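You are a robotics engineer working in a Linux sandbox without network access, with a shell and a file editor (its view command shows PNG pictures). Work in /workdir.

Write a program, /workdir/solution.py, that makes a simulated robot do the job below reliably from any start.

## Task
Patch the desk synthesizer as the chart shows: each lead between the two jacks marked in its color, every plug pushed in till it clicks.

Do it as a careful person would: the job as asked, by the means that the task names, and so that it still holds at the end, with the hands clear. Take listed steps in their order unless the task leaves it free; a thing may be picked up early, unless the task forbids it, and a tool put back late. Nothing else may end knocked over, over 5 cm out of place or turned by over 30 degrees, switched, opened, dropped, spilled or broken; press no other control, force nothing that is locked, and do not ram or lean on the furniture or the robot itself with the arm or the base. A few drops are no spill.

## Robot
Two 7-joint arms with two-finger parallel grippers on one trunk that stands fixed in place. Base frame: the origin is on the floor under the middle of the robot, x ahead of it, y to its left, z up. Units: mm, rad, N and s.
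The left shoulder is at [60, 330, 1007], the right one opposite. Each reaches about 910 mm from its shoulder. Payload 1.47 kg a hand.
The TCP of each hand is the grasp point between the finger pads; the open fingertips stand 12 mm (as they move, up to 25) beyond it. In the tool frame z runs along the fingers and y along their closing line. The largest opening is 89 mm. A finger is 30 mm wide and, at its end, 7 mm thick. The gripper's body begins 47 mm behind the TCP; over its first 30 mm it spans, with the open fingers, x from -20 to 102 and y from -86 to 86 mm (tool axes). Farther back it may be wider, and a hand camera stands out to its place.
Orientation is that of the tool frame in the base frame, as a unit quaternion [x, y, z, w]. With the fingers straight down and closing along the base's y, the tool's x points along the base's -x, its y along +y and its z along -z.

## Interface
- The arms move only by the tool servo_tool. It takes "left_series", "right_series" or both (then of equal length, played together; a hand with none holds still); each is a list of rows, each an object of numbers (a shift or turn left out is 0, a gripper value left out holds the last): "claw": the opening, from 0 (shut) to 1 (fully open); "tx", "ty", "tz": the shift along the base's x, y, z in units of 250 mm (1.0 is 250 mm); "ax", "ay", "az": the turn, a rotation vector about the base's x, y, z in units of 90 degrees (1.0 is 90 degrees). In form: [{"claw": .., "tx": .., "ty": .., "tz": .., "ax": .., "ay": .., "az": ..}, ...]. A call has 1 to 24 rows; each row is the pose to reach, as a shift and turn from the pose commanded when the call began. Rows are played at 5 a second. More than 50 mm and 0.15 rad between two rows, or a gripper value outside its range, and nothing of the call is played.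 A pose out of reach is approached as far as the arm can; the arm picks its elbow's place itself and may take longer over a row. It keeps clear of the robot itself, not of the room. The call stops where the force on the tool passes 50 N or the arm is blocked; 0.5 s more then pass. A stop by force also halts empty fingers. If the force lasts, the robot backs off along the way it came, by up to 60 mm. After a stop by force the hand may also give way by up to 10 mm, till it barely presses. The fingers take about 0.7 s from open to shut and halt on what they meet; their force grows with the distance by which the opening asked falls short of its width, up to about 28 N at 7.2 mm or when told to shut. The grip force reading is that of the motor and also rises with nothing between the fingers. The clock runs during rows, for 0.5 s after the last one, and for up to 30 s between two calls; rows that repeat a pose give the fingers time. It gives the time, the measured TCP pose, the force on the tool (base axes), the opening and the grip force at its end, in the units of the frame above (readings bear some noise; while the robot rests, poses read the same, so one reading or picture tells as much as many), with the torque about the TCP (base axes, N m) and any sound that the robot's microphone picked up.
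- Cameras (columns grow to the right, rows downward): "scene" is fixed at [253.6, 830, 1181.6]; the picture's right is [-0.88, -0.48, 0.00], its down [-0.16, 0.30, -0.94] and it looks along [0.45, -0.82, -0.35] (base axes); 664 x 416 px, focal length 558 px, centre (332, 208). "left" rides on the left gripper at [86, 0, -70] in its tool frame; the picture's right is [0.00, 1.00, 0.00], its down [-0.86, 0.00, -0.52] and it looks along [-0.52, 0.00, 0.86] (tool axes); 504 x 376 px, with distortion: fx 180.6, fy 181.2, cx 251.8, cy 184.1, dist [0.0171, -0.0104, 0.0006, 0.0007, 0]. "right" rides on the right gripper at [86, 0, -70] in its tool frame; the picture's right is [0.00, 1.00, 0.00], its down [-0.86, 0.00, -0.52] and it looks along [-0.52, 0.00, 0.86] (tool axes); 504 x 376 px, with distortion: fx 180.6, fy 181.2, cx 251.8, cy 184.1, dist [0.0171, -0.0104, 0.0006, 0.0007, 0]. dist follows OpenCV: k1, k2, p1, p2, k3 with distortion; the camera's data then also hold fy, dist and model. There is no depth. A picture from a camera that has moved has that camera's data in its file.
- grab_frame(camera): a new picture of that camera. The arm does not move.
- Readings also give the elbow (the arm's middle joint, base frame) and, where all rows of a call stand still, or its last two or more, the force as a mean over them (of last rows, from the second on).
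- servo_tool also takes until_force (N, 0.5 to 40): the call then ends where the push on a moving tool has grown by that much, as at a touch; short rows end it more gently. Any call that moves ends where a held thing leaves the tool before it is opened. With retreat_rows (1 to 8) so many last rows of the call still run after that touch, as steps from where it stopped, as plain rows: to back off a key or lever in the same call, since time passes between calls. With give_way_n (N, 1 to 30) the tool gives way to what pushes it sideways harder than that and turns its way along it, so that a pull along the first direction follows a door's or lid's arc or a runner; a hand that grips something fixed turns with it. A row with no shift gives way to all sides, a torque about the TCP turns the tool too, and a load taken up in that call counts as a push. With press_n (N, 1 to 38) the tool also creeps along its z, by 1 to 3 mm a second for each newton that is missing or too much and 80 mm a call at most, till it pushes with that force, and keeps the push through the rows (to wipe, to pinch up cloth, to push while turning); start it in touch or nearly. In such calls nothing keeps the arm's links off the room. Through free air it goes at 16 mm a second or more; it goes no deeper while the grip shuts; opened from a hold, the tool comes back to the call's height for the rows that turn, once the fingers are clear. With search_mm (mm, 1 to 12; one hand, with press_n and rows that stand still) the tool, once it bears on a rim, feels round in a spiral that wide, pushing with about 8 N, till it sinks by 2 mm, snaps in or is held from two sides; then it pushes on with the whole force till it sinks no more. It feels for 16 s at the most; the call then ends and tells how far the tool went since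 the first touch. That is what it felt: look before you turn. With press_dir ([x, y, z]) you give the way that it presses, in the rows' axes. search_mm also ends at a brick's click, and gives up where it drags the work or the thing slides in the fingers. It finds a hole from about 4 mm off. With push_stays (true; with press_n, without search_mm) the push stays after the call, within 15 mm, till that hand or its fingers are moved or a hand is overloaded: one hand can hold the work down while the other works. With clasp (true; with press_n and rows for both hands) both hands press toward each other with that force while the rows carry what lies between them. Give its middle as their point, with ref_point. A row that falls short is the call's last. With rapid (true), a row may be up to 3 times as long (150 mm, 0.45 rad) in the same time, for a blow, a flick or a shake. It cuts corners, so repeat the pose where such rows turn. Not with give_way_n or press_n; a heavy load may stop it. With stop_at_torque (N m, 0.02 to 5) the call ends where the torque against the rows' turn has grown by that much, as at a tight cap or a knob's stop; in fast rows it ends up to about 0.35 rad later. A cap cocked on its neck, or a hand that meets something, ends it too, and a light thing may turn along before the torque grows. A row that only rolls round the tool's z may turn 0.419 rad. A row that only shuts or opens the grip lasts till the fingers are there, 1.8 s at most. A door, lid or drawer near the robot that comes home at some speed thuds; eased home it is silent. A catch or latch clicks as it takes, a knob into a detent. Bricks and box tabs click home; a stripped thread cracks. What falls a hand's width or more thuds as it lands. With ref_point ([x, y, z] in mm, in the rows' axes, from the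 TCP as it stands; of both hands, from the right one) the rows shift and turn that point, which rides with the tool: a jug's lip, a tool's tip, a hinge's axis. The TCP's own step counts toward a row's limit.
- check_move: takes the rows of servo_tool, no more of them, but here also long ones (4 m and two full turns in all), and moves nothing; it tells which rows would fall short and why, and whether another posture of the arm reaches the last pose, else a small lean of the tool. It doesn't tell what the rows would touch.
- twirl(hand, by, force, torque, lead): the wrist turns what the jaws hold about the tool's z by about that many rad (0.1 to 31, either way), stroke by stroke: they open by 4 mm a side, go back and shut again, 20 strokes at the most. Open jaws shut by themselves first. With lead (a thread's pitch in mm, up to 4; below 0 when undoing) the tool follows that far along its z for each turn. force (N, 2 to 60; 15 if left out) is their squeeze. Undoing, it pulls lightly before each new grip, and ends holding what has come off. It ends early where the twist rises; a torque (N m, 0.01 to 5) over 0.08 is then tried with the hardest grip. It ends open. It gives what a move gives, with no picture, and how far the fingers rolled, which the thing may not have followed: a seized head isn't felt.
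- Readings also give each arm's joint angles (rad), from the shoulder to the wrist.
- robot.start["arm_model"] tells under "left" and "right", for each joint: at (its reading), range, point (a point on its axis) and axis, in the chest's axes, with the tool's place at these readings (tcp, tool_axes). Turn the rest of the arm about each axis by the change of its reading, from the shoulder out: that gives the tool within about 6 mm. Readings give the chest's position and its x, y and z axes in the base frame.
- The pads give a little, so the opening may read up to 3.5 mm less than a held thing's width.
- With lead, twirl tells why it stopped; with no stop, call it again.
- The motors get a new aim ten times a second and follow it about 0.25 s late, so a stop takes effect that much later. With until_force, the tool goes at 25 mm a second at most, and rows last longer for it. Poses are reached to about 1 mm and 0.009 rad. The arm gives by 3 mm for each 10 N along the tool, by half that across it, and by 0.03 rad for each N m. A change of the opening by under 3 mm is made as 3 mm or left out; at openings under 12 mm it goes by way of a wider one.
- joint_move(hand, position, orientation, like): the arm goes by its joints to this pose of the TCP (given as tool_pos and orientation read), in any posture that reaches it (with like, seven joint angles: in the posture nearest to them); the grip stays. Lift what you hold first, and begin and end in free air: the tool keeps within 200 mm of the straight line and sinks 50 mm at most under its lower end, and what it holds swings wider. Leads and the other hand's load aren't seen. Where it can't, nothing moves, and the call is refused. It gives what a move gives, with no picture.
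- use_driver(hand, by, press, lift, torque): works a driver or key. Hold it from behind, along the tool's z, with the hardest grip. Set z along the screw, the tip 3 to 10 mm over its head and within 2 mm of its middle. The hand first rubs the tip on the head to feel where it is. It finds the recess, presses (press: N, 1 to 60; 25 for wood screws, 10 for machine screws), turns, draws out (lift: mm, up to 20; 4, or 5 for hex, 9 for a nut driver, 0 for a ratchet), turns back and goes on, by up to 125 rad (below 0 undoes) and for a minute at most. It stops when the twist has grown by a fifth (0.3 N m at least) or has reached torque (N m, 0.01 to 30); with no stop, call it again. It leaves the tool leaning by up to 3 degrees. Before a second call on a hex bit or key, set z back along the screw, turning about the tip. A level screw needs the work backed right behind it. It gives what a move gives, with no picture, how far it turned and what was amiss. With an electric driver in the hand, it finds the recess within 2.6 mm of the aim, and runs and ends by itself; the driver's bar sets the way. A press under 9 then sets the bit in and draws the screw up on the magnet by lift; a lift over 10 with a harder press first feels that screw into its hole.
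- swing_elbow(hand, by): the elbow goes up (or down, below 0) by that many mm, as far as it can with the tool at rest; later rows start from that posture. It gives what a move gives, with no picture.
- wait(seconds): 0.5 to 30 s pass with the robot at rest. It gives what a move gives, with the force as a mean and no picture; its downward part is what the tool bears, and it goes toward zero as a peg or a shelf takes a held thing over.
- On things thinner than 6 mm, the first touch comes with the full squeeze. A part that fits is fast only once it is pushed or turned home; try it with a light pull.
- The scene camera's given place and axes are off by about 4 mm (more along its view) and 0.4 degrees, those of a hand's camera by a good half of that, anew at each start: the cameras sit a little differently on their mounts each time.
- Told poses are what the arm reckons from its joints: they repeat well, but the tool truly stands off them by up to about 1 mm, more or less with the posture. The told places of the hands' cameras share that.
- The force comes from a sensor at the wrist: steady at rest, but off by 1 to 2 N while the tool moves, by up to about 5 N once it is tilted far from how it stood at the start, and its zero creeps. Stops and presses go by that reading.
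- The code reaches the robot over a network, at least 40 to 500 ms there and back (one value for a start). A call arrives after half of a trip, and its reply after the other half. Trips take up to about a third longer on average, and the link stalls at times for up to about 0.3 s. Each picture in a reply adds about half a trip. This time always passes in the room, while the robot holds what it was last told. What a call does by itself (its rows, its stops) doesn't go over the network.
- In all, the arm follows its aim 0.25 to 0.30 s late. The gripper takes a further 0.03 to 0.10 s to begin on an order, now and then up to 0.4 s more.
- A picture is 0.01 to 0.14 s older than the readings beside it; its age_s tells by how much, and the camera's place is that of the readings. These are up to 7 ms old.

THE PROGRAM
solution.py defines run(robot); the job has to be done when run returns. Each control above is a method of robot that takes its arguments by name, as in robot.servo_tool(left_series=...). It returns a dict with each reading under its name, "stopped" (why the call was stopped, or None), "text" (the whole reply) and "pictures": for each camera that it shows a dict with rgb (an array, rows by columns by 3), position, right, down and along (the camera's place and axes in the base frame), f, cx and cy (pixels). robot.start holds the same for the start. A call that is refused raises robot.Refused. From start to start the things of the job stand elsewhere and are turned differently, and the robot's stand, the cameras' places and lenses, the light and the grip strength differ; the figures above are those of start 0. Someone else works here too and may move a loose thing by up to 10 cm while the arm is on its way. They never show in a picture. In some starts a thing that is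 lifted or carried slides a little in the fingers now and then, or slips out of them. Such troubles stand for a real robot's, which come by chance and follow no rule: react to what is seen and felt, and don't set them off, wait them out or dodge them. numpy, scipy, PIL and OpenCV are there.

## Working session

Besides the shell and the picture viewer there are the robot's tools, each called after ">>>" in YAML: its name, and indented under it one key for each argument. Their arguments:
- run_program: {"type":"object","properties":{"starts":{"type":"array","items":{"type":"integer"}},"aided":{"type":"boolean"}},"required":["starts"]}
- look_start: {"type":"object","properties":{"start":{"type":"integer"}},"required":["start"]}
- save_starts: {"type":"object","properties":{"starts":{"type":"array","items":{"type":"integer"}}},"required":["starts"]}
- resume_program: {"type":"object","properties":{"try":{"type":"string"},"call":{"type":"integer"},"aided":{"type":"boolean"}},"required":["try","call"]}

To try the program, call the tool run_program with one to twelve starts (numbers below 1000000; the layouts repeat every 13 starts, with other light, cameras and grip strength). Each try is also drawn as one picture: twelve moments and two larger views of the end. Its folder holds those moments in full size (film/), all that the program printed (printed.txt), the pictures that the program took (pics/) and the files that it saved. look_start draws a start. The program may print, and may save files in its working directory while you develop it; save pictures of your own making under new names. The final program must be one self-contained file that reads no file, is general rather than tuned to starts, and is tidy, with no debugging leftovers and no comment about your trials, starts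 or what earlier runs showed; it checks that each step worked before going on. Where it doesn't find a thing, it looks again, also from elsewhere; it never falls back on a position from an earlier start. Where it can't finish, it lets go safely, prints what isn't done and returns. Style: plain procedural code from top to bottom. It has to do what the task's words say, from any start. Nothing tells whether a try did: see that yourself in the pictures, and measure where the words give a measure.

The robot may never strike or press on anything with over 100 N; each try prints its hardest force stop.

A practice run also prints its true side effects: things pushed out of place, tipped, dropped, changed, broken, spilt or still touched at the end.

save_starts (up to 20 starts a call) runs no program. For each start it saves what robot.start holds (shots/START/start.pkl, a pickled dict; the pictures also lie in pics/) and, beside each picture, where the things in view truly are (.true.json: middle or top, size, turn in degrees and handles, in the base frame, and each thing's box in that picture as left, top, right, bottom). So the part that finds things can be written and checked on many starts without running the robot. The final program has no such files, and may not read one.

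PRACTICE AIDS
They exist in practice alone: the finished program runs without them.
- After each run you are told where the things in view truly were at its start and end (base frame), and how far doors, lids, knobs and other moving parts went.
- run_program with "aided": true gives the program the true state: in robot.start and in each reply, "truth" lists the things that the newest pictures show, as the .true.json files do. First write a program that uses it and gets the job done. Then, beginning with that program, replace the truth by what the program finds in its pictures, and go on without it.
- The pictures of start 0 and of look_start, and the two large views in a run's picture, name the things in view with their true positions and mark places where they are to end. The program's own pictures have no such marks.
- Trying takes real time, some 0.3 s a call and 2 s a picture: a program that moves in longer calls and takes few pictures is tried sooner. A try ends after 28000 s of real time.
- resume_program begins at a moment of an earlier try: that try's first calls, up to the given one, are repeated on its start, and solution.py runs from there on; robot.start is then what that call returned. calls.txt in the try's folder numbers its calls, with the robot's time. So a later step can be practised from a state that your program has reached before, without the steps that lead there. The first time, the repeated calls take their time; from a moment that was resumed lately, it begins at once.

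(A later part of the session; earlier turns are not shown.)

```bash
cd /workdir && grep -H " ! " runs/040_start*/log.txt | grep -v "as much as was asked\|None snap\|None click" | cut -c1-200; grep -h " ! " runs/040_start*/log.txt | sed 's/^ *[0-9.]* *//; s/row [0-9]*/row N/' | cut -c1-130 | sort | uniq -c | sort -rn | head -20; grep -h "HOOKED" -B4 -A8 runs/040_start71/log.txt | cut -c1-160
```

```text
runs/040_start60/log.txt: 200.6    ! servo_tool stopped in row 10 (right hand): it sank and bears again, or is held from two sides; the co None
runs/040_start61/log.txt:  48.2    ! servo_tool stopped in row 13 (right hand): the force on the tool passed its limit at 50 N (the readin None
runs/040_start61/log.txt: 348.7    ! servo_tool stopped in row 10 (left hand): it sank and bears again, or is held from two sides; the com None
runs/040_start61/log.txt: 388.9    ! servo_tool stopped in row 10 (left hand): it sank and bears again, or is held from two sides; the com None
runs/040_start61/log.txt: 635.8    ! servo_tool stopped in row 10 (left hand): it sank and bears again, or is held from two sides; the com None
runs/040_start61/log.txt: 680.9    ! servo_tool stopped in row 10 (left hand): it sank and bears again, or is held from two sides; the com None
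runs/040_start64/log.txt: 744.9    ! servo_tool stopped in row 10 (left hand): it sank and bears again, or is held from two sides; the com None
runs/040_start65/log.txt:  49.6    ! servo_tool stopped in row 11 (left hand): the force on the tool passed its limit at 50 N (the reading None
runs/040_start65/log.txt: 395.4    ! servo_tool stopped in row 10 (left hand): it sank and bears again, or is held from two sides; the com None
runs/040_start65/log.txt: 698.0    ! servo_tool stopped in row 10 (left hand): it sank and bears again, or is held from two sides; the com None
runs/040_start65/log.txt: 841.5    ! servo_tool stopped in row 10 (left hand): it sank and bears again, or is held from two sides; the com None
runs/040_start66/log.txt: 240.7    ! servo_tool stopped in row 10 (right hand): it sank and bears again, or is held from two sides; the co None
runs/040_start66/log.txt: 639.0    ! servo_tool stopped in row 10 (left hand): it sank and bears again, or is held from two sides; the com None
runs/040_start67/log.txt: 727.1    ! servo_tool stopped in row 10 (left hand): it sank and bears again, or is held from two sides; the com None
runs/040_start68/log.txt: 378.6    ! servo_tool stopped in row 10 (left hand): it sank and bears again, or is held from two sides; the com snap
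runs/040_start68/log.txt: 822.5    ! servo_tool stopped in row 10 (left hand): it sank and bears again, or is held from two sides; the com None
runs/040_start68/log.txt: 877.7    ! servo_tool stopped in row 10 (left hand): it sank and bears again, or is held from two sides; the com None
runs/040_start68/log.txt: 990.8    ! servo_tool stopped in row 10 (right hand): it sank and bears again, or is held from two sides; the co None
runs/040_start68/log.txt:1039.6    ! servo_tool stopped in row 10 (right hand): it sank and bears again, or is held from two sides; the co None
runs/040_start69/log.txt:  47.7    ! servo_tool stopped in row 13 (left hand): the force on the tool passed its limit at 50 N (the reading None
runs/040_start69/log.txt: 378.7    ! servo_tool stopped in row 10 (left hand): it sank and bears again, or is held from two sides; the com None
runs/040_start70/log.txt: 513.8    ! servo_tool stopped in row 10 (right hand): it sank and bears again, or is held from two sides; the co None
runs/040_start70/log.txt: 975.8    ! servo_tool stopped in row 10 (right hand): it sank and bears again, or is held from two sides; the co None
runs/040_start71/log.txt: 243.5    ! servo_tool stopped in row 9 (right hand): it sank and bears again, or is held from two sides; the com None
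runs/040_start71/log.txt: 856.6    ! servo_tool stopped in row 10 (left hand): it sank and bears again, or is held from two sides; the com None
runs/040_start71/log.txt: 998.5    ! servo_tool stopped in row 10 (right hand): it sank and bears again, or is held from two sides; the co None
runs/040_start76/log.txt:  47.3    ! servo_tool stopped in row 14 (right hand): the force on the tool passed its limit at 50 N (the readin None
    143 ! servo_tool None snap
     68 ! servo_tool stopped in row N (left hand): the force on the tool changed by as much as was asked; the c None
     55 ! servo_tool stopped in row N (right hand): the force on the tool changed by as much as was asked; the  None
     14 ! servo_tool stopped in row N (left hand): it sank and bears again, or is held from two sides; the com None
      7 ! servo_tool stopped in row N (right hand): it sank and bears again, or is held from two sides; the co None
      2 ! servo_tool stopped in row N (right hand): the force on the tool passed its limit at 50 N (the readin None
      2 ! servo_tool stopped in row N (left hand): the force on the tool passed its limit at 50 N (the reading None
      1 ! servo_tool stopped in row N (right hand): it sank and bears again, or is held from two sides; the com None
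      1 ! servo_tool stopped in row N (left hand): it sank and bears again, or is held from two sides; the com snap
 249.9    ! servo_tool None snap
 249.9 push [0.86, -1.19, 1.38] [-0.6, -0.9, 16.8]
 262.1 look 42 left open_green
 263.8    ! servo_tool stopped in row 2 (left hand): the force on the tool changed by as much as was asked; the c None
 263.8 HOOKED [752.2, 5.7, 915.0] [-0.2, 0.2, -1.6]
 263.8 look 43 left hook_green
 263.8 look 44 right hook_green
 268.1 look 45 left unhook_green
 268.1 look 46 right unhook_green
 279.7 look 47 right end_green
 282.7 posture right [0.136, 0.424, -0.583, 2.525, -1.026, -1.456, 0.342] [223.0, -336.9, 1256.3]
 282.7 lying blue []
 282.7 lying blue [([784.0, -438.0, 744.5], 0.99), ([800.0, -402.0, 744.5], 0.99)]
```

```bash
cd /workdir && cat dev/build.sh && wc -l src/*.py solution.py && cat src/p0_head.py src/p1_cam.py src/p2_panel.py
```

```text
cd /workdir; cat src/p*.py > solution.py; python -c "import ast;ast.parse(open('solution.py').read())"
    96 src/p0_head.py
    84 src/p1_cam.py
   136 src/p2_panel.py
   161 src/p3_plug.py
   152 src/p4_move.py
   613 src/p5_job.py
  1242 solution.py
  2484 total
"""Patch the desk synthesizer as its chart shows.

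The hand cameras find the panel and read the chart. For each lead the nearer hand, the holder,
pinches the cable and lifts it, so that both plugs hang pin down. The other hand takes one plug
after the other from the air and pushes it into its jack till it clicks. The holder keeps the
cable up meanwhile and then leans its arch back, away from the jacks that are still open.
Lengths are in mm, forces in N and angles in rad, in the base frame.
"""
import itertools

import cv2
import numpy as np
from scipy.optimize import least_squares
from scipy.sparse.csgraph import dijkstra
from scipy.spatial.distance import cdist
from scipy.spatial.transform import Rotation
import pickle, time  #DBG

UP = np.array([0.0, 0.0, 1.0])
SIDE = {"left": 1, "right": -1}
OTHER = {"left": "right", "right": "left"}

# The panel, from its middle: to the right, to the back, up. Each module has a back jack and two front jacks.
MODULES = 68.0 * np.arange(-2, 3)
JACKS = np.array([(u + du, v, 0) for u in MODULES for du, v in ((0, -8.5), (-17, -52.5), (17, -52.5))])
SCREWS = np.array([(u + du, v, -0.6) for u in MODULES for du in (-27, 27) for v in (-78.5, 78.5)])
KNOBS = np.array([(u, 41, 0) for u in MODULES])
MARKS = np.vstack([JACKS, SCREWS])
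TABLE_HEIGHT = 740.0
PANEL_RISE = 56.7
CHART_SCALE, CHART_LEAN, CHART_RISE = 1.15, np.radians(30), 152.5

# A plug along its axis, from its middle: the end of its sleeve, both ends of its body and its pin's tip.
SLEEVE_END, BODY_BACK, BODY_FRONT, PIN_TIP = -25.5, -15.5, 10.5, 25.5
BODY_RADIUS = 6.0

# How far the fingers lean forward from straight down: to insert a plug and to look around.
WORK_TILT, LEVEL_TILT = np.radians([72, 80])

# Hue (degrees) of each lead's colour, and how far from it the hue may lie.
HUES = {"red": (357, 13), "orange": (27, 15), "yellow": (56, 18), "green": (118, 35), "blue": (219, 20), "purple": (279, 25)}

state = {}


class Trouble(Exception):
    """A step did not work."""


def LOG(*a):  #DBG
    with open('log.txt', 'a') as f:  #DBG
        print('%6.1f' % state.get('reading', {}).get('time', 0), *[np.round(x, 2).tolist() if isinstance(x, (np.ndarray, float)) else x for x in a], file=f)  #DBG
#DBG
#DBG
# ---------------------------------------------------------------- geometry

def unit(vector):
    return vector / np.linalg.norm(vector, axis=-1, keepdims=True)


def heading(azimuth):
    return np.array([np.cos(azimuth), np.sin(azimuth), 0.0])


def turn(rotation_vector):
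    return Rotation.from_rotvec(rotation_vector).as_matrix()


def tilted(azimuth, tilt):
    """Tool axes with the fingers leaning forward from straight down by tilt, the camera on top."""
    along = heading(azimuth) * np.sin(tilt) - UP * np.cos(tilt)
    top = heading(azimuth) * np.cos(tilt) + UP * np.sin(tilt)
    return np.column_stack([top, np.cross(along, top), along])


def board_axes(azimuth, rise=0.0):
    """Rows: to the right, to the back and out of a board whose back is raised by the angle rise."""
    right = heading(azimuth - np.pi / 2)
    back = heading(azimuth) * np.cos(rise) + UP * np.sin(rise)
    return np.array([right, back, np.cross(right, back)])


def on_panel(panel, points):
    """Base coordinates of points on a panel that stands at (x, y, z, azimuth)."""
    return panel[:3] + np.asarray(points, float) @ board_axes(panel[3])


def on_chart(chart, points):
    """Base coordinates of panel points as drawn on a chart at (x, y, z, azimuth, lean)."""
    return chart[:3] + CHART_SCALE * points @ board_axes(chart[3], np.pi / 2 - chart[4])


def grid(*ranges):
    return np.stack(np.meshgrid(*ranges, indexing="ij"), -1).reshape(-1, len(ranges)).astype(float)


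# ---------------------------------------------------------------- pictures

def remounted(view, error):
    """The view with its camera shifted and turned by a mounting error (six numbers, camera axes)."""
    return dict(view, position=view["position"] + error[:3] @ view["axes"], axes=turn(error[3:]) @ view["axes"])


def project(view, points):
    seen = (points - view["position"]) @ view["axes"].T
    depth = np.maximum(seen[..., 2], 1e-3)
    x, y = seen[..., 0] / depth, seen[..., 1] / depth
    k1, k2, p1, p2, _ = view["dist"]
    r2 = np.minimum(x * x + y * y, 3.6)
    radial = 1 + k1 * r2 + k2 * r2 * r2
    column = view["cx"] + view["f"] * (x * radial + 2 * p1 * x * y + p2 * (r2 + 2 * x * x))
    row = view["cy"] + view["fy"] * (y * radial + 2 * p2 * x * y + p1 * (r2 + 2 * y * y))
    return np.stack([column, row], -1)


def rays(view, pixels):
    lens = np.array([[view["f"], 0, view["cx"]], [0, view["fy"], view["cy"]], [0, 0, 1]])
    flat = cv2.undistortPoints(pixels.reshape(-1, 1, 2).astype(float), lens, np.array(view["dist"], float))[:, 0]
    return unit(np.column_stack([flat, np.ones(len(flat))]) @ view["axes"])


def sample(image, view, points):
    """The image's values where the points show in the view, and 0 outside it."""
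    pixels = np.clip(project(view, points), -9, 9999).astype(np.float32).reshape(-1, 2)
    padded = np.resize(pixels, (len(pixels) // 1024 + 1, 1024, 2))
    values = cv2.remap(image, padded, None, cv2.INTER_LINEAR)
    return values.reshape(-1, *image.shape[2:])[:len(pixels)].reshape(*points.shape[:-1], *image.shape[2:])


def ramp(value, start, end):
    return np.clip((value - start) / (end - start), 0, 1)


def hsv(view):
    """Hue, saturation and value without the camera's colour cast. What is burnt out stays so."""
    gains = 1 / state["casts"][view["hand"]]
    rgb = view["rgb"] * (gains + (1 - gains) * ramp(view["rgb"].astype(np.float32), 235, 255))
    return cv2.split(cv2.cvtColor(np.minimum(rgb / 255, 1).astype(np.float32), cv2.COLOR_RGB2HSV))


def warmth(view):
    return np.log((view["rgb"][..., 0] + np.float32(10)) / (view["rgb"][..., 2] + np.float32(10)))


def sharpened(view):
    """The view with thin lines set off more strongly from their ground, so that far cables keep their colour."""
    ground = cv2.medianBlur(view["rgb"], 9).astype(np.float32)
    return dict(view, rgb=np.clip(ground + 1.8 * (cv2.GaussianBlur(view["rgb"].astype(np.float32), (0, 0), 0.5) - ground), 0, 255))


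def colour_map(view, colour):
    """For each pixel, from 0 to 1, how well it matches a lead's colour."""
    hue, saturation, value = hsv(view)
    middle, width = HUES[colour]
    off = abs((hue - middle + 180) % 360 - 180)
    match = ramp(off, width + 2, width - 2) * ramp(value, 0.08, 0.16)
    if colour == "yellow":
        return match * ramp(hue, 38, 45) * ramp(saturation, 0.18, 0.28)
    if colour != "orange":
        palest = 0.42 if colour == "red" else 0.22
        return match * ramp(saturation, palest, palest + 0.18)
    # Orange shares its hue with wood, but is brighter or more saturated than the wood around it.
    wood = match * (saturation > 0.28) * (saturation < 0.64) + np.float32(1e-6)

    def around(image):
        return (cv2.blur(image * wood, (71, 71)) + 0.05 * np.mean(image * wood)) / (cv2.blur(wood, (71, 71)) + 0.05 * wood.mean())

    red, green, _ = cv2.split(view["rgb"].astype(np.float32) + 5)
    brighter = np.log(np.maximum(red / around(red), green / around(green)))
    excess = 0.9 * ramp(brighter, 0.1, 0.3) + np.clip(saturation - around(saturation) - 0.07, 0, 1) / 0.15
    glare = (value > 0.98) & (saturation < 0.62) & (abs(hue - 42) < 8)
    return np.maximum(match, glare) * np.clip(excess + np.minimum(brighter, 0), 0, 1) * ramp(saturation, 0.26, 0.36)


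def lead_map(view):
    """For each pixel, from 0 to 1, whether something thin in any lead's colour stands out from its ground."""
    logs = np.log(view["rgb"] + np.float32(10)) - np.log(cv2.medianBlur(view["rgb"], 31) + np.float32(10))
    return ramp(np.max([colour_map(view, colour) for colour in HUES], 0), 0.5, 0.9) * ramp(abs(logs).max(2), 0.2, 0.35)


# ---------------------------------------------------------------- the panel and the chart

def design_score(view, middles, axes, knob_height):
    """How well the panel's design, with its blue and grey stripes and dark knobs, shows at each of the middles."""
    logs = cv2.GaussianBlur(np.log(view["rgb"].astype(np.float32) + 10), (0, 0), 1.0)
    blueness, lightness = logs[..., 2] - logs[..., 0], logs.mean(2)

    def at(image, points):
        return sample(image, view, middles[:, None] + points @ axes)

    borders = grid(MODULES[:4] + 34, [-68, -30, 10, 45], [0])
    steps = (at(blueness, borders + [7, 0, 0]) - at(blueness, borders - [7, 0, 0])) * np.repeat([1, -1, 1, -1], 4)
    dark = np.minimum(at(lightness, KNOBS + [22, 0, 0]), at(lightness, KNOBS - [22, 0, 0])) - at(lightness, KNOBS + [0, 0, knob_height])
    return np.clip(steps / 0.2, -1, 1).mean(1) + np.clip(dark / 0.7, -0.3, 1).mean(1)


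def search_design(view, middles, axes_at, knob_height):
    """The middle and azimuth at which the design shows best, or None."""
    best, best_score = None, 1.2
    for azimuth in np.radians(np.arange(-40, 41, 4)):
        scores = design_score(view, middles, axes_at(azimuth), knob_height)
        if scores.max() > best_score:
            best, best_score = np.append(middles[scores.argmax()], azimuth), scores.max()
    LOG('design', best, float(best_score))  #DBG
    return best


def hole_map(view, panel, step=0.5):
    """The panel seen from straight above, with high values at small dark spots; also its points."""
    across, back = np.arange(-190, 190, step), np.arange(-105, 105, step)
    points = on_panel(panel, grid(across, back, [0])).reshape(len(across), len(back), 3)
    light = np.log(sample(view["rgb"].astype(np.float32).mean(2), view, points) + 15)
    light = cv2.GaussianBlur(light, (0, 0), 0.7 / step)
    ring = [np.roll(light, np.round(3.3 / step * heading(angle)[:2]).astype(int), (0, 1)) for angle in np.arange(12) * np.pi / 6]
    return np.min(ring, 0) - light, light, points


def find_holes(view, panel, least_depth=0.15):
    """The places, at the panel's height, of the small dark spots in a view: jacks, screws and some strays."""
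    depth, light, points = hole_map(view, panel)
    peaks = (depth == cv2.dilate(depth, np.ones((9, 9)))) & (depth > least_depth)
    holes = []
    for i, j in np.argwhere(peaks[5:-5, 5:-5]):
        window = np.s_[i:i + 11, j:j + 11]
        level = np.exp(light[i + 5, j + 5]) * (0.3 + 0.7 * np.exp(depth[i + 5, j + 5]))
        weight = np.clip(level - np.exp(light[window]), 0, None) * (np.hypot(*np.ogrid[-5:6, -5:6]) < 4.5)
        holes.append(np.tensordot(weight, points[window], 2) / weight.sum())
    return np.array(holes).reshape(-1, 3)


def match_marks(view, panel, reach):
    """The jacks and screws that show within reach of where they are expected: their numbers and pixels."""
    holes = find_holes(view, panel)
    if not len(holes):
        return np.zeros(0, int), np.zeros((0, 2))
    flat = (holes - panel[:3]) @ board_axes(panel[3])[:2].T
    best, best_votes = None, -1
    for spin, scale in itertools.product(np.linspace(-1, 1, 9) * reach / 200, 1 + np.linspace(-1, 1, 5) * reach / 300):
        gaps = flat - scale * (MARKS @ turn(spin * UP))[:, None, :2]
        for shift in gaps[np.linalg.norm(gaps, axis=2) < reach]:
            misses = np.linalg.norm(gaps - shift, axis=2)
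            votes = np.clip(1 - (misses.min(1) / 2.5) ** 2, 0, 1).sum()
            if votes > best_votes:
                best, best_votes = misses, votes
    if best is None:
        return np.zeros(0, int), np.zeros((0, 2))
    numbers = np.flatnonzero(best.min(1) < 2.5)
    return numbers, project(view, holes[best.argmin(1)[numbers]])


def fit_panel(views, panel, reach, play):
    """Fit the panel's place and both cameras' mounting errors to the marks in the views.

    play scales how far the cameras may sit from where the views have them.
    Gives the panel, the errors by hand and the count of marks that agree."""
    matches = [match_marks(view, panel, reach) for view in views]
    spread = play * np.array([2, 2, 4, 0.005, 0.005, 0.005] * 2)

    def misses(x):
        errors = {"left": x[4:10], "right": x[10:]}
        return np.vstack([project(remounted(view, errors[view["hand"]]), on_panel(x[:4], MARKS[numbers])) - pixels
                          for view, (numbers, pixels) in zip(views, matches)])

    def residuals(x):
        return np.r_[misses(x).ravel() / 0.5, x[4:] / spread, (x[:4] - panel) / [20, 20, 5 * play ** 2, 0.1]]

    x = least_squares(residuals, np.r_[panel, np.zeros(12)], loss="soft_l1", x_scale=np.r_[1, 1, 1, 0.01, spread]).x
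    LOG('panel', x[:3], np.degrees(x[3]), x[4:7], np.degrees(x[7:10]), x[10:13], np.degrees(x[13:]), [len(n) for n, _ in matches], float(np.median(np.linalg.norm(misses(x), axis=1))) if len(misses(x)) else 0)  #DBG
    return x[:4], {"left": x[4:10], "right": x[10:]}, int(np.sum(np.linalg.norm(misses(x), axis=1) < 1.5))


def colour_cast(views, panel):
    """Red, green and blue of the panel's grey stripes in a camera's views, with green as 1."""
    stripes = on_panel(panel, grid(np.add.outer(MODULES[::2], np.arange(-28, 29, 7)).ravel(), np.arange(-70, 71, 5), [0]))
    greys = np.vstack([sample(view["rgb"].astype(np.float32), view, stripes) for view in views])
    greys = greys[(greys.min(1) > 20) & (greys.max(1) < 250)]
    greys = greys[greys[:, 1] >= np.median(greys[:, 1])]
    return np.median(greys / greys[:, 1:2], 0)


def search_panel(view):
    middles = grid(np.arange(560, 880, 5), np.arange(-260, 261, 5), [TABLE_HEIGHT + PANEL_RISE])
    return search_design(view, middles, board_axes, 10)


def read_chart(view, table):
    """The two jacks marked in each colour, and the chart's place; None where it can't be read."""
    middles = grid(np.arange(800, 1150, 7), np.arange(-300, 301, 6), [table + CHART_RISE])
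    found = search_design(view, middles, lambda azimuth: CHART_SCALE * board_axes(azimuth, np.pi / 2 - CHART_LEAN), 0)
    if found is None:
        return None
    maps = np.dstack([dot_map(view, colour) for colour in HUES])
    disc = np.array([4 * heading(angle) for angle in np.arange(6) * np.pi / 3] + [np.zeros(3)])
    best, best_score = None, -1
    for change in grid(np.arange(-12, 13, 4), np.arange(-6, 7, 3), np.arange(-9, 10, 3), np.radians([-4, -2, 0, 2, 4])):
        chart = np.append(found + change, CHART_LEAN)
        marks = sample(maps, view, on_chart(chart, JACKS[:, None] + disc)).mean(1)
        score = np.sort(marks, 0)[-2:].sum()
        if score > best_score:
            best, best_score = (chart, marks), score
    chart, marks = best
    order = np.argsort(-marks, 0)
    ranked = np.take_along_axis(marks, order, 0)
    LOG('chart', chart, ranked[:3])  #DBG
    if np.any(ranked[1] < ranked[2] + 0.25) or len(set(order[:2].ravel())) < 2 * len(HUES):
        return None
    return {colour: sorted(order[:2, k], key=lambda jack: JACKS[jack, 0]) for k, colour in enumerate(HUES)}, chart


def dot_map(view, colour):
    """For each pixel, how well it matches a colour as printed on the chart."""
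    hue, saturation, _ = hsv(view)
    gaps = np.array([abs((hue - middle + 180) % 360 - 180) for middle in (358, 24, 49, 125, 217, 275)])
    return (gaps.argmin(0) == list(HUES).index(colour)) * ramp(saturation, 0.22, 0.42)
```

```bash
cd /workdir && cat src/p3_plug.py src/p4_move.py
```

```text
# ---------------------------------------------------------------- plugs

def plug_scores(views, maps, middles, axis):
    """How well a plug with this axis shows at each of the middles: body and cable coloured, flanks and front not."""
    body = [(s, t) for s in (-12, -5, 1, 7) for t in (-3.5, 0, 3.5)]
    flanks = [(s, t) for s in (-12, -3, 7) for t in (-9.5, 9.5)]
    front, neck, tail = [(19, -3), (19, 3), (25, 0)], [(-25, -7), (-25, 7)], [(-22, 0), (-28, 0), (-34, 0)]
    parts = ((body, 0.8), (flanks, -0.6), (front, -0.4), (neck, -0.25), (tail, 0.2))
    spots = np.vstack([part for part, _ in parts])
    weights = np.concatenate([np.full(len(part), weight / len(part)) for part, weight in parts])
    scores = []
    for view, image in zip(views, maps):
        sideways = unit(np.cross(axis, middles - view["position"]))
        scores.append(sample(image, view, middles[:, None] + spots[:, :1] * axis + spots[:, 1:] * sideways[:, None]) @ weights)
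    return (np.mean(scores, 0) + np.min(scores, 0)) / 2


def find_plugs(views, colour, middles, axes):
    """The plugs of a colour that show in all views at one of the middles, best first, each as (middle, axis, score)."""
    maps = [colour_map(view, colour) for view in views]
    for view, image in zip(views, maps):
        middles = middles[sample(cv2.blur(image, (4, 4)), view, middles) > 0.55]
    if not len(middles):
        return []
    middles = middles[::1 + len(middles) // 6000]
    scores = np.array([plug_scores(views, maps, middles, axis) for axis in axes])
    plugs = []
    while len(plugs) < 2 and scores.max() > 0.45:
        i, j = np.unravel_index(scores.argmax(), scores.shape)
        plugs.append((middles[j], axes[i], scores[i, j]))
        scores[:, np.linalg.norm(middles - middles[j], axis=1) < 22] = 0
    return plugs


def rod_cover(view, directions, middle, axis, start, end, radius, softness):
    """How far, from 0 to 1, each ray of a camera is covered by a rod along the axis."""
    offset = view["position"] - middle
    cosine = directions @ axis
    sine = np.sqrt(np.maximum(1 - cosine ** 2, 1e-4))
    miss = abs(np.cross(directions, axis) @ offset) / sine
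    nearest = (offset @ axis - cosine * (directions @ offset)) / sine ** 2
    bulge = np.sqrt(np.maximum(radius ** 2 - miss ** 2, 0.25)) * abs(cosine)
    edges = np.array([radius - miss, (nearest - start) * sine + bulge, (end - nearest) * sine + bulge])
    return np.prod(0.5 + 0.5 * np.tanh(edges / softness), 0)


def pixels_around(view, points, margin):
    """The picture's pixels that lie within a margin of the points' outline."""
    mask = np.zeros(view["rgb"].shape[:2], np.uint8)
    outline = cv2.convexHull(np.clip(project(view, points), -999, 999).round().astype(np.int32))
    cv2.fillConvexPoly(mask, outline, 1)
    cv2.polylines(mask, [outline], True, 1, 2 * int(margin))
    return np.argwhere(mask)[:, ::-1]


def fit_plug(views, colour, middle, axis):
    """Fit a plug's outline to the views. Gives its middle, its axis and the misfit."""
    patches = []
    for view in views:
        pixel_size = np.linalg.norm(middle - view["position"]) / view["f"]
        pixels = pixels_around(view, middle + np.outer([-18, 12], axis), 12 / pixel_size)
        if len(pixels):
            seen, rgb = colour_map(view, colour)[pixels[:, 1], pixels[:, 0]], view["rgb"][pixels[:, 1], pixels[:, 0]]
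            # A pixel that is burnt out to white may show the plug or not.
            trust = 1 - (1 - seen) * ramp(np.median(rgb, 1), 232, 246)
            patches.append((view, rays(view, pixels), seen, trust, pixel_size))

    def pose(x):
        return middle + x[:3], unit(axis + x[3:6] / 30)

    def residuals(x):
        errors = []
        for view, directions, seen, trust, pixel_size in patches:
            rods = ((BODY_BACK - x[6], BODY_FRONT + x[6], BODY_RADIUS + x[6]), (SLEEVE_END, 0, 3.4 + x[6]), (-45, 0, 2 + x[6]))
            cover = np.max([rod_cover(view, directions, *pose(x), *rod, pixel_size) for rod in rods], 0)
            errors.append((cover - seen) * trust * pixel_size)
        return np.concatenate(errors + [x * 0.05])

    x = least_squares(residuals, np.zeros(7), loss="soft_l1", f_scale=0.3, max_nfev=30).x
    # Colour that is missing inside the outline counts in full; colour around it may be a cable behind the plug.
    errors = residuals(x)[:-7]
    return *pose(x), np.sum(errors ** 2 * np.where(errors > 0, 1, 0.3)) / (312 * len(patches))


LEVEL_AXES = np.array([heading(angle) for angle in np.radians(np.arange(0, 360, 10))])
HANGING_AXES = unit(grid(np.arange(-0.75, 0.8, 0.25), np.arange(-0.75, 0.8, 0.25), [-1]))


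def on_open_table(view, points):
    """Which of the points are neither under nor behind the synthesizer or the chart in a view."""
    panel, chart = state["panel"], state["chart"]
    sight = view["position"] - points
    hidden = np.zeros(len(points), bool)
    for height in np.linspace(0, PANEL_RISE - BODY_RADIUS + 2, 4):
        passing = (points + sight * height / sight[:, 2:] - panel[:3]) @ board_axes(panel[3]).T
        hidden |= np.all(abs(passing[:, :2]) < [190, 88], 1)
    board = board_axes(chart[3], np.pi / 2 - chart[4])
    start, way = (points - chart[:3]) @ board.T, sight @ board.T
    crossing = start[:, 0] - way[:, 0] * start[:, 2] / way[:, 2]
    return ~hidden & ((start[:, 2] > 0) | (abs(crossing) > 215))


def lying_plugs(view, colour):
    """The plugs of a colour that lie on the table in a view, best first, each as (middle, axis, score)."""
    middles = grid(np.arange(470, 1000, 2), np.arange(-720, 721, 2), [table_height() + BODY_RADIUS])
    plugs = find_plugs([view], colour, middles[on_open_table(view, middles)], LEVEL_AXES)
    LOG('lying', colour, [(m.round(1).tolist(), round(float(e), 2)) for m, a, e in plugs])  #DBG
    return [plug for plug in plugs if plug[2] > max(0.6, plugs[0][2] - 0.25)]


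def hanging_plug(views, colour, near, span):
    """The lowest plug of a colour that hangs free within span of a place, as (middle, axis, misfit), or None."""
    middles = near + grid(*[np.arange(-reach, reach + 1, 3) for reach in span])
    plugs = [fit_plug(views, colour, middle, axis) for middle, axis, _ in find_plugs(views, colour, middles, HANGING_AXES)]
    LOG('hanging', colour, *[x for plug in plugs for x in plug])  #DBG
    plugs = [plug for plug in plugs if plug[2] < 0.2 and plug[0][2] > state["panel"][2] + 45]
    return min(plugs, key=lambda plug: 30 * (plug[0][2] > min(other[0][2] for other in plugs) + 15) + 400 * plug[2], default=None)


# ---------------------------------------------------------------- cables

def cable_holds(views, colour, spots):
    """Those of the spots at which a lead's cable shows in all views, its directions there and how good each is to pinch.

    The directions are level and point away from the shoulder."""
    owns = [colour_map(sharpened(view), colour) for view in views]
    for view, own in zip(views, owns):
        spots = spots[sample(own, view, spots) > 0.4]
    spots = spots[::1 + len(spots) // 3000]

    def strip(images, directions, lengths, widths):
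        offsets = grid(lengths, widths)
        points = spots[:, None] + offsets[:, :1] * directions[:, None] + offsets[:, 1:] * np.cross(UP, directions)[:, None]
        return np.array([sample(image, view, points) for image, view in zip(images, views)])

    axes = np.array([heading(angle) for angle in np.radians(np.arange(-90, 90, 5))])
    along, footprint = np.arange(-16, 17, 4), np.arange(-8, 28, 2)
    lines = np.array([(strip(owns, axis, along, [-1, 0, 1]).mean(2) - strip(owns, axis, along, [-5, 5]).mean(2)).min(0)
                      for axis in axes[:, None]])
    directions = axes[lines.argmax(0)]
    directions *= np.sign(np.sum(directions * (spots - shoulder(views[0]["hand"])), 1))[:, None]

    # The fingertips must come down neither on another lead nor on this one's other end.
    beside = strip([lead_map(view) for view in views], directions, footprint, [-14, -12, -10, -8, -6.5, 6.5, 8, 10, 12, 14])
    crowded = ramp(beside.min(0).sum(1), 1, 8)

    # The table's edge draws a line too, but the ground on its two sides differs.
    grounds = [warmth(view) for view in views]
    step = abs(np.mean(strip(grounds, directions, along, [8, 11, 14]) - strip(grounds, directions, along, [-8, -11, -14]), (0, 2)))
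    return spots, directions, lines.max(0) - 1.2 * crowded - 0.6 * ramp(step, 0.2, 0.45)


def along_cable(spots, ends):
    """For each spot of a cable, how far it is along the cable to the nearest of the ends, and the first step on that way."""
    points = np.vstack([spots, ends])
    gaps = cdist(points, points)
    costs = np.where(gaps < 45, gaps + 0.2 + 1.5 * np.maximum(gaps - 14, 0), 0)
    lengths, previous, _ = dijkstra(costs, indices=range(len(spots), len(points)), min_only=True, return_predecessors=True)
    return lengths[:len(spots)], points[np.maximum(previous[:len(spots)], 0)] - spots


# ---------------------------------------------------------------- the robot

class Spy:  #DBG
    def __init__(self, robot): self.robot = robot  #DBG
    def __getattr__(self, name): return getattr(self.robot, name)  #DBG
    def grab_frame(self, camera):  #DBG
        reply = self.robot.grab_frame(camera=camera); state['truth'] = reply.get('truth'); return reply  #DBG
#DBG
#DBG
# Joint angles with the elbow up and the hand bent up from the forearm, or down from it.
WRIST_RAISED = [0, 0.5, 0, 2.6, 0, -1.3, 0]
WRIST_LOWERED = [0, 0.6, 0, 1.8, 0, 0.8, 0]
# From the shoulder to the wrist, and from there to the TCP: along the fingers and across them.
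ARM_REACH, HAND_LENGTH, WRIST_OFFSET = 632.0, 258.0, 76.0


def call(control, **arguments):
    """Use one of the robot's controls and keep its readings."""
    before = {h: opening(h) for h in SIDE}  #DBG
    try:
        state["reading"] = getattr(state["robot"], control)(**arguments)
    except state["robot"].Refused as refusal:
        raise Trouble(f"the robot refused {control}: {refusal}") from refusal
    state["clicked"] |= any(sound in str(state["reading"].get("heard")) for sound in ("snap", "click"))
    for h in SIDE:  #DBG
        if control == 'servo_tool' and 1 < before[h] < 14 and 'claw' not in str(arguments.get(h + '_series')) and abs(before[h] - opening(h)) > 1.5: LOG('   opening', h, before[h], opening(h))  #DBG
    if state["reading"]["stopped"] or state["reading"].get("heard"):  #DBG
        LOG('   !', control, str(state["reading"]["stopped"])[:90], state["reading"].get("heard"))  #DBG
    return state["reading"]


def pose(hand):
    reading = state["reading"]
    return np.array(reading[hand + "_tool_pos"], float), Rotation.from_quat(reading[hand + "_orientation"]).as_matrix()


def shoulder(hand):
    return np.array([60.0, 330.0 * SIDE[hand], 1007.0])


def force(hand):
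    return np.array(state["reading"][hand + "_contact_force"], float)


def opening(hand):
    return state["reading"][hand + "_opening"]


def look(hand, tag=''):
    """A picture from a hand's camera, with the camera where it truly sits as far as that is known."""
    picture = state["robot"].grab_frame(camera=hand)["pictures"][hand]
    picture = dict(picture, truth=state.pop('truth', None))  #DBG
    view = dict(picture, hand=hand, position=np.array(picture["position"], float),
                axes=np.array([picture["right"], picture["down"], picture["along"]], float))
    state['n'] = state.get('n', 0) + 1  #DBG
    pickle.dump(dict(remounted(view, state["mounts"][hand]), poses={h: pose(h) for h in SIDE}, st={k: v for k, v in state.items() if k not in ('robot', 'reading', 'tables')}, opening={h: opening(h) for h in SIDE}), open('%03d_%s_%s.pkl' % (state['n'], hand[0], tag), 'wb'))  #DBG
    LOG('look', state['n'], hand, tag)  #DBG
    return remounted(view, state["mounts"][hand])


def row(shift, spin=np.zeros(3)):
    return dict(zip(("tx", "ty", "tz", "ax", "ay", "az"), map(float, np.r_[shift / 250, spin / (np.pi / 2)])))


def step_to(hand, position, axes):
    """The shift and the rotation vector that take a hand to a pose."""
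    here, now = pose(hand)
    return position - here, Rotation.from_matrix(axes @ now.T).as_rotvec()


def move(targets, speed=200.0, width=None, **options):
    """Take the hands in straight lines to their (position, axes), easing in and out. Gives why it stopped, or None."""
    steps = {hand: step_to(hand, *target) for hand, target in targets.items()}
    length = max(max(np.linalg.norm(shift) / (speed / 5), np.linalg.norm(spin) / 0.13) for shift, spin in steps.values())
    count = int(np.ceil(1.5 * length)) + 1
    shares = np.linspace(0, 1, count + 1)
    shares = shares ** 2 * (3 - 2 * shares)
    for first in range(0, count, 24):
        series = {hand + "_series": [row(shift * share, spin * share) for share in shares[first + 1:first + 25] - shares[first]]
                  for hand, (shift, spin) in steps.items()}
        if width is not None:
            for rows in series.values():
                rows[0]["claw"] = width / 89
        if call("servo_tool", **series, **options)["stopped"]:
            break
    return state["reading"]["stopped"]


def go(targets, speed=200.0, width=None):
    """Move through free air, and make sure that the hands have arrived."""
    for _ in range(2):
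        move(targets, speed, width)
        misses = [step_to(hand, *target) for hand, target in targets.items()]
        if all(np.linalg.norm(shift) < 8 and np.linalg.norm(spin) < 0.08 for shift, spin in misses):
            return
        LOG('short', misses, [state["reading"][h + "_joint angles"] for h in targets])  #DBG
    raise Trouble("a hand could not get to its place")


def look_from(hand, position, axes, width=None, tag=''):
    go({hand: (position, axes)}, width=width)
    return look(hand, tag)


def set_fingers(hand, width):
    call("servo_tool", **{hand + "_series": [{"claw": width / 89}]})


def holds_plug(hand):
    return 8.0 < opening(hand) < 14.5


def holds_cable(hand):
    return 1.2 < opening(hand) < 5.0


def rest_pose(hand):
    return np.array([540.0, 300.0 * SIDE[hand], 980.0]), tilted(-0.6 * SIDE[hand], LEVEL_TILT)


def bend_arm(hand, position, axes, like):
    """Take a hand to a pose by its joints. It swings wide in this, so it first goes up and away from the panel."""
    for x, y, z in ((570, 350, 1000), (620, 400, 960), (520, 420, 1050)):
        move({hand: (np.array([x, y * SIDE[hand], z], float), pose(hand)[1])}, speed=240)
        try:
            call("joint_move", hand=hand, position=position.tolist(), like=like, orientation=Rotation.from_matrix(axes).as_quat().tolist())
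            LOG('bent', hand, state["reading"][hand + "_joint angles"], state["reading"][hand + "_elbow"])  #DBG
            return
        except Trouble:
            LOG('refused', hand, pose(hand)[0], state["reading"][hand + "_joint angles"])  #DBG
            continue
    raise Trouble("an arm found no way to its posture")


def take_posture(hand, position, axes, like):
    """Bring an empty hand to a pose, with its arm bent the way it is in the posture like."""
    joints = np.array(state["reading"][hand + "_joint angles"])
    if joints[5] * like[5] < 0 or abs(joints[[0, 2, 4]]).max() > 1.4 or np.linalg.norm(step_to(hand, position, axes)[1]) > 2.2:
        bend_arm(hand, position, axes, like)
    else:
        go({hand: (position, axes)}, speed=240)
    LOG('posture', hand, state["reading"][hand + "_joint angles"], state["reading"][hand + "_elbow"])  #DBG


def rest(hand):
    """Bring an empty hand to its side, elbow and wrist raised: from there the level hand reaches the whole panel."""
    take_posture(hand, *rest_pose(hand), WRIST_RAISED)
    if state["reading"][hand + "_elbow"][2] < 1200:
        call("swing_elbow", hand=hand, by=150)
        LOG('elbow', hand, state["reading"][hand + "_joint angles"], state["reading"][hand + "_elbow"])  #DBG
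```

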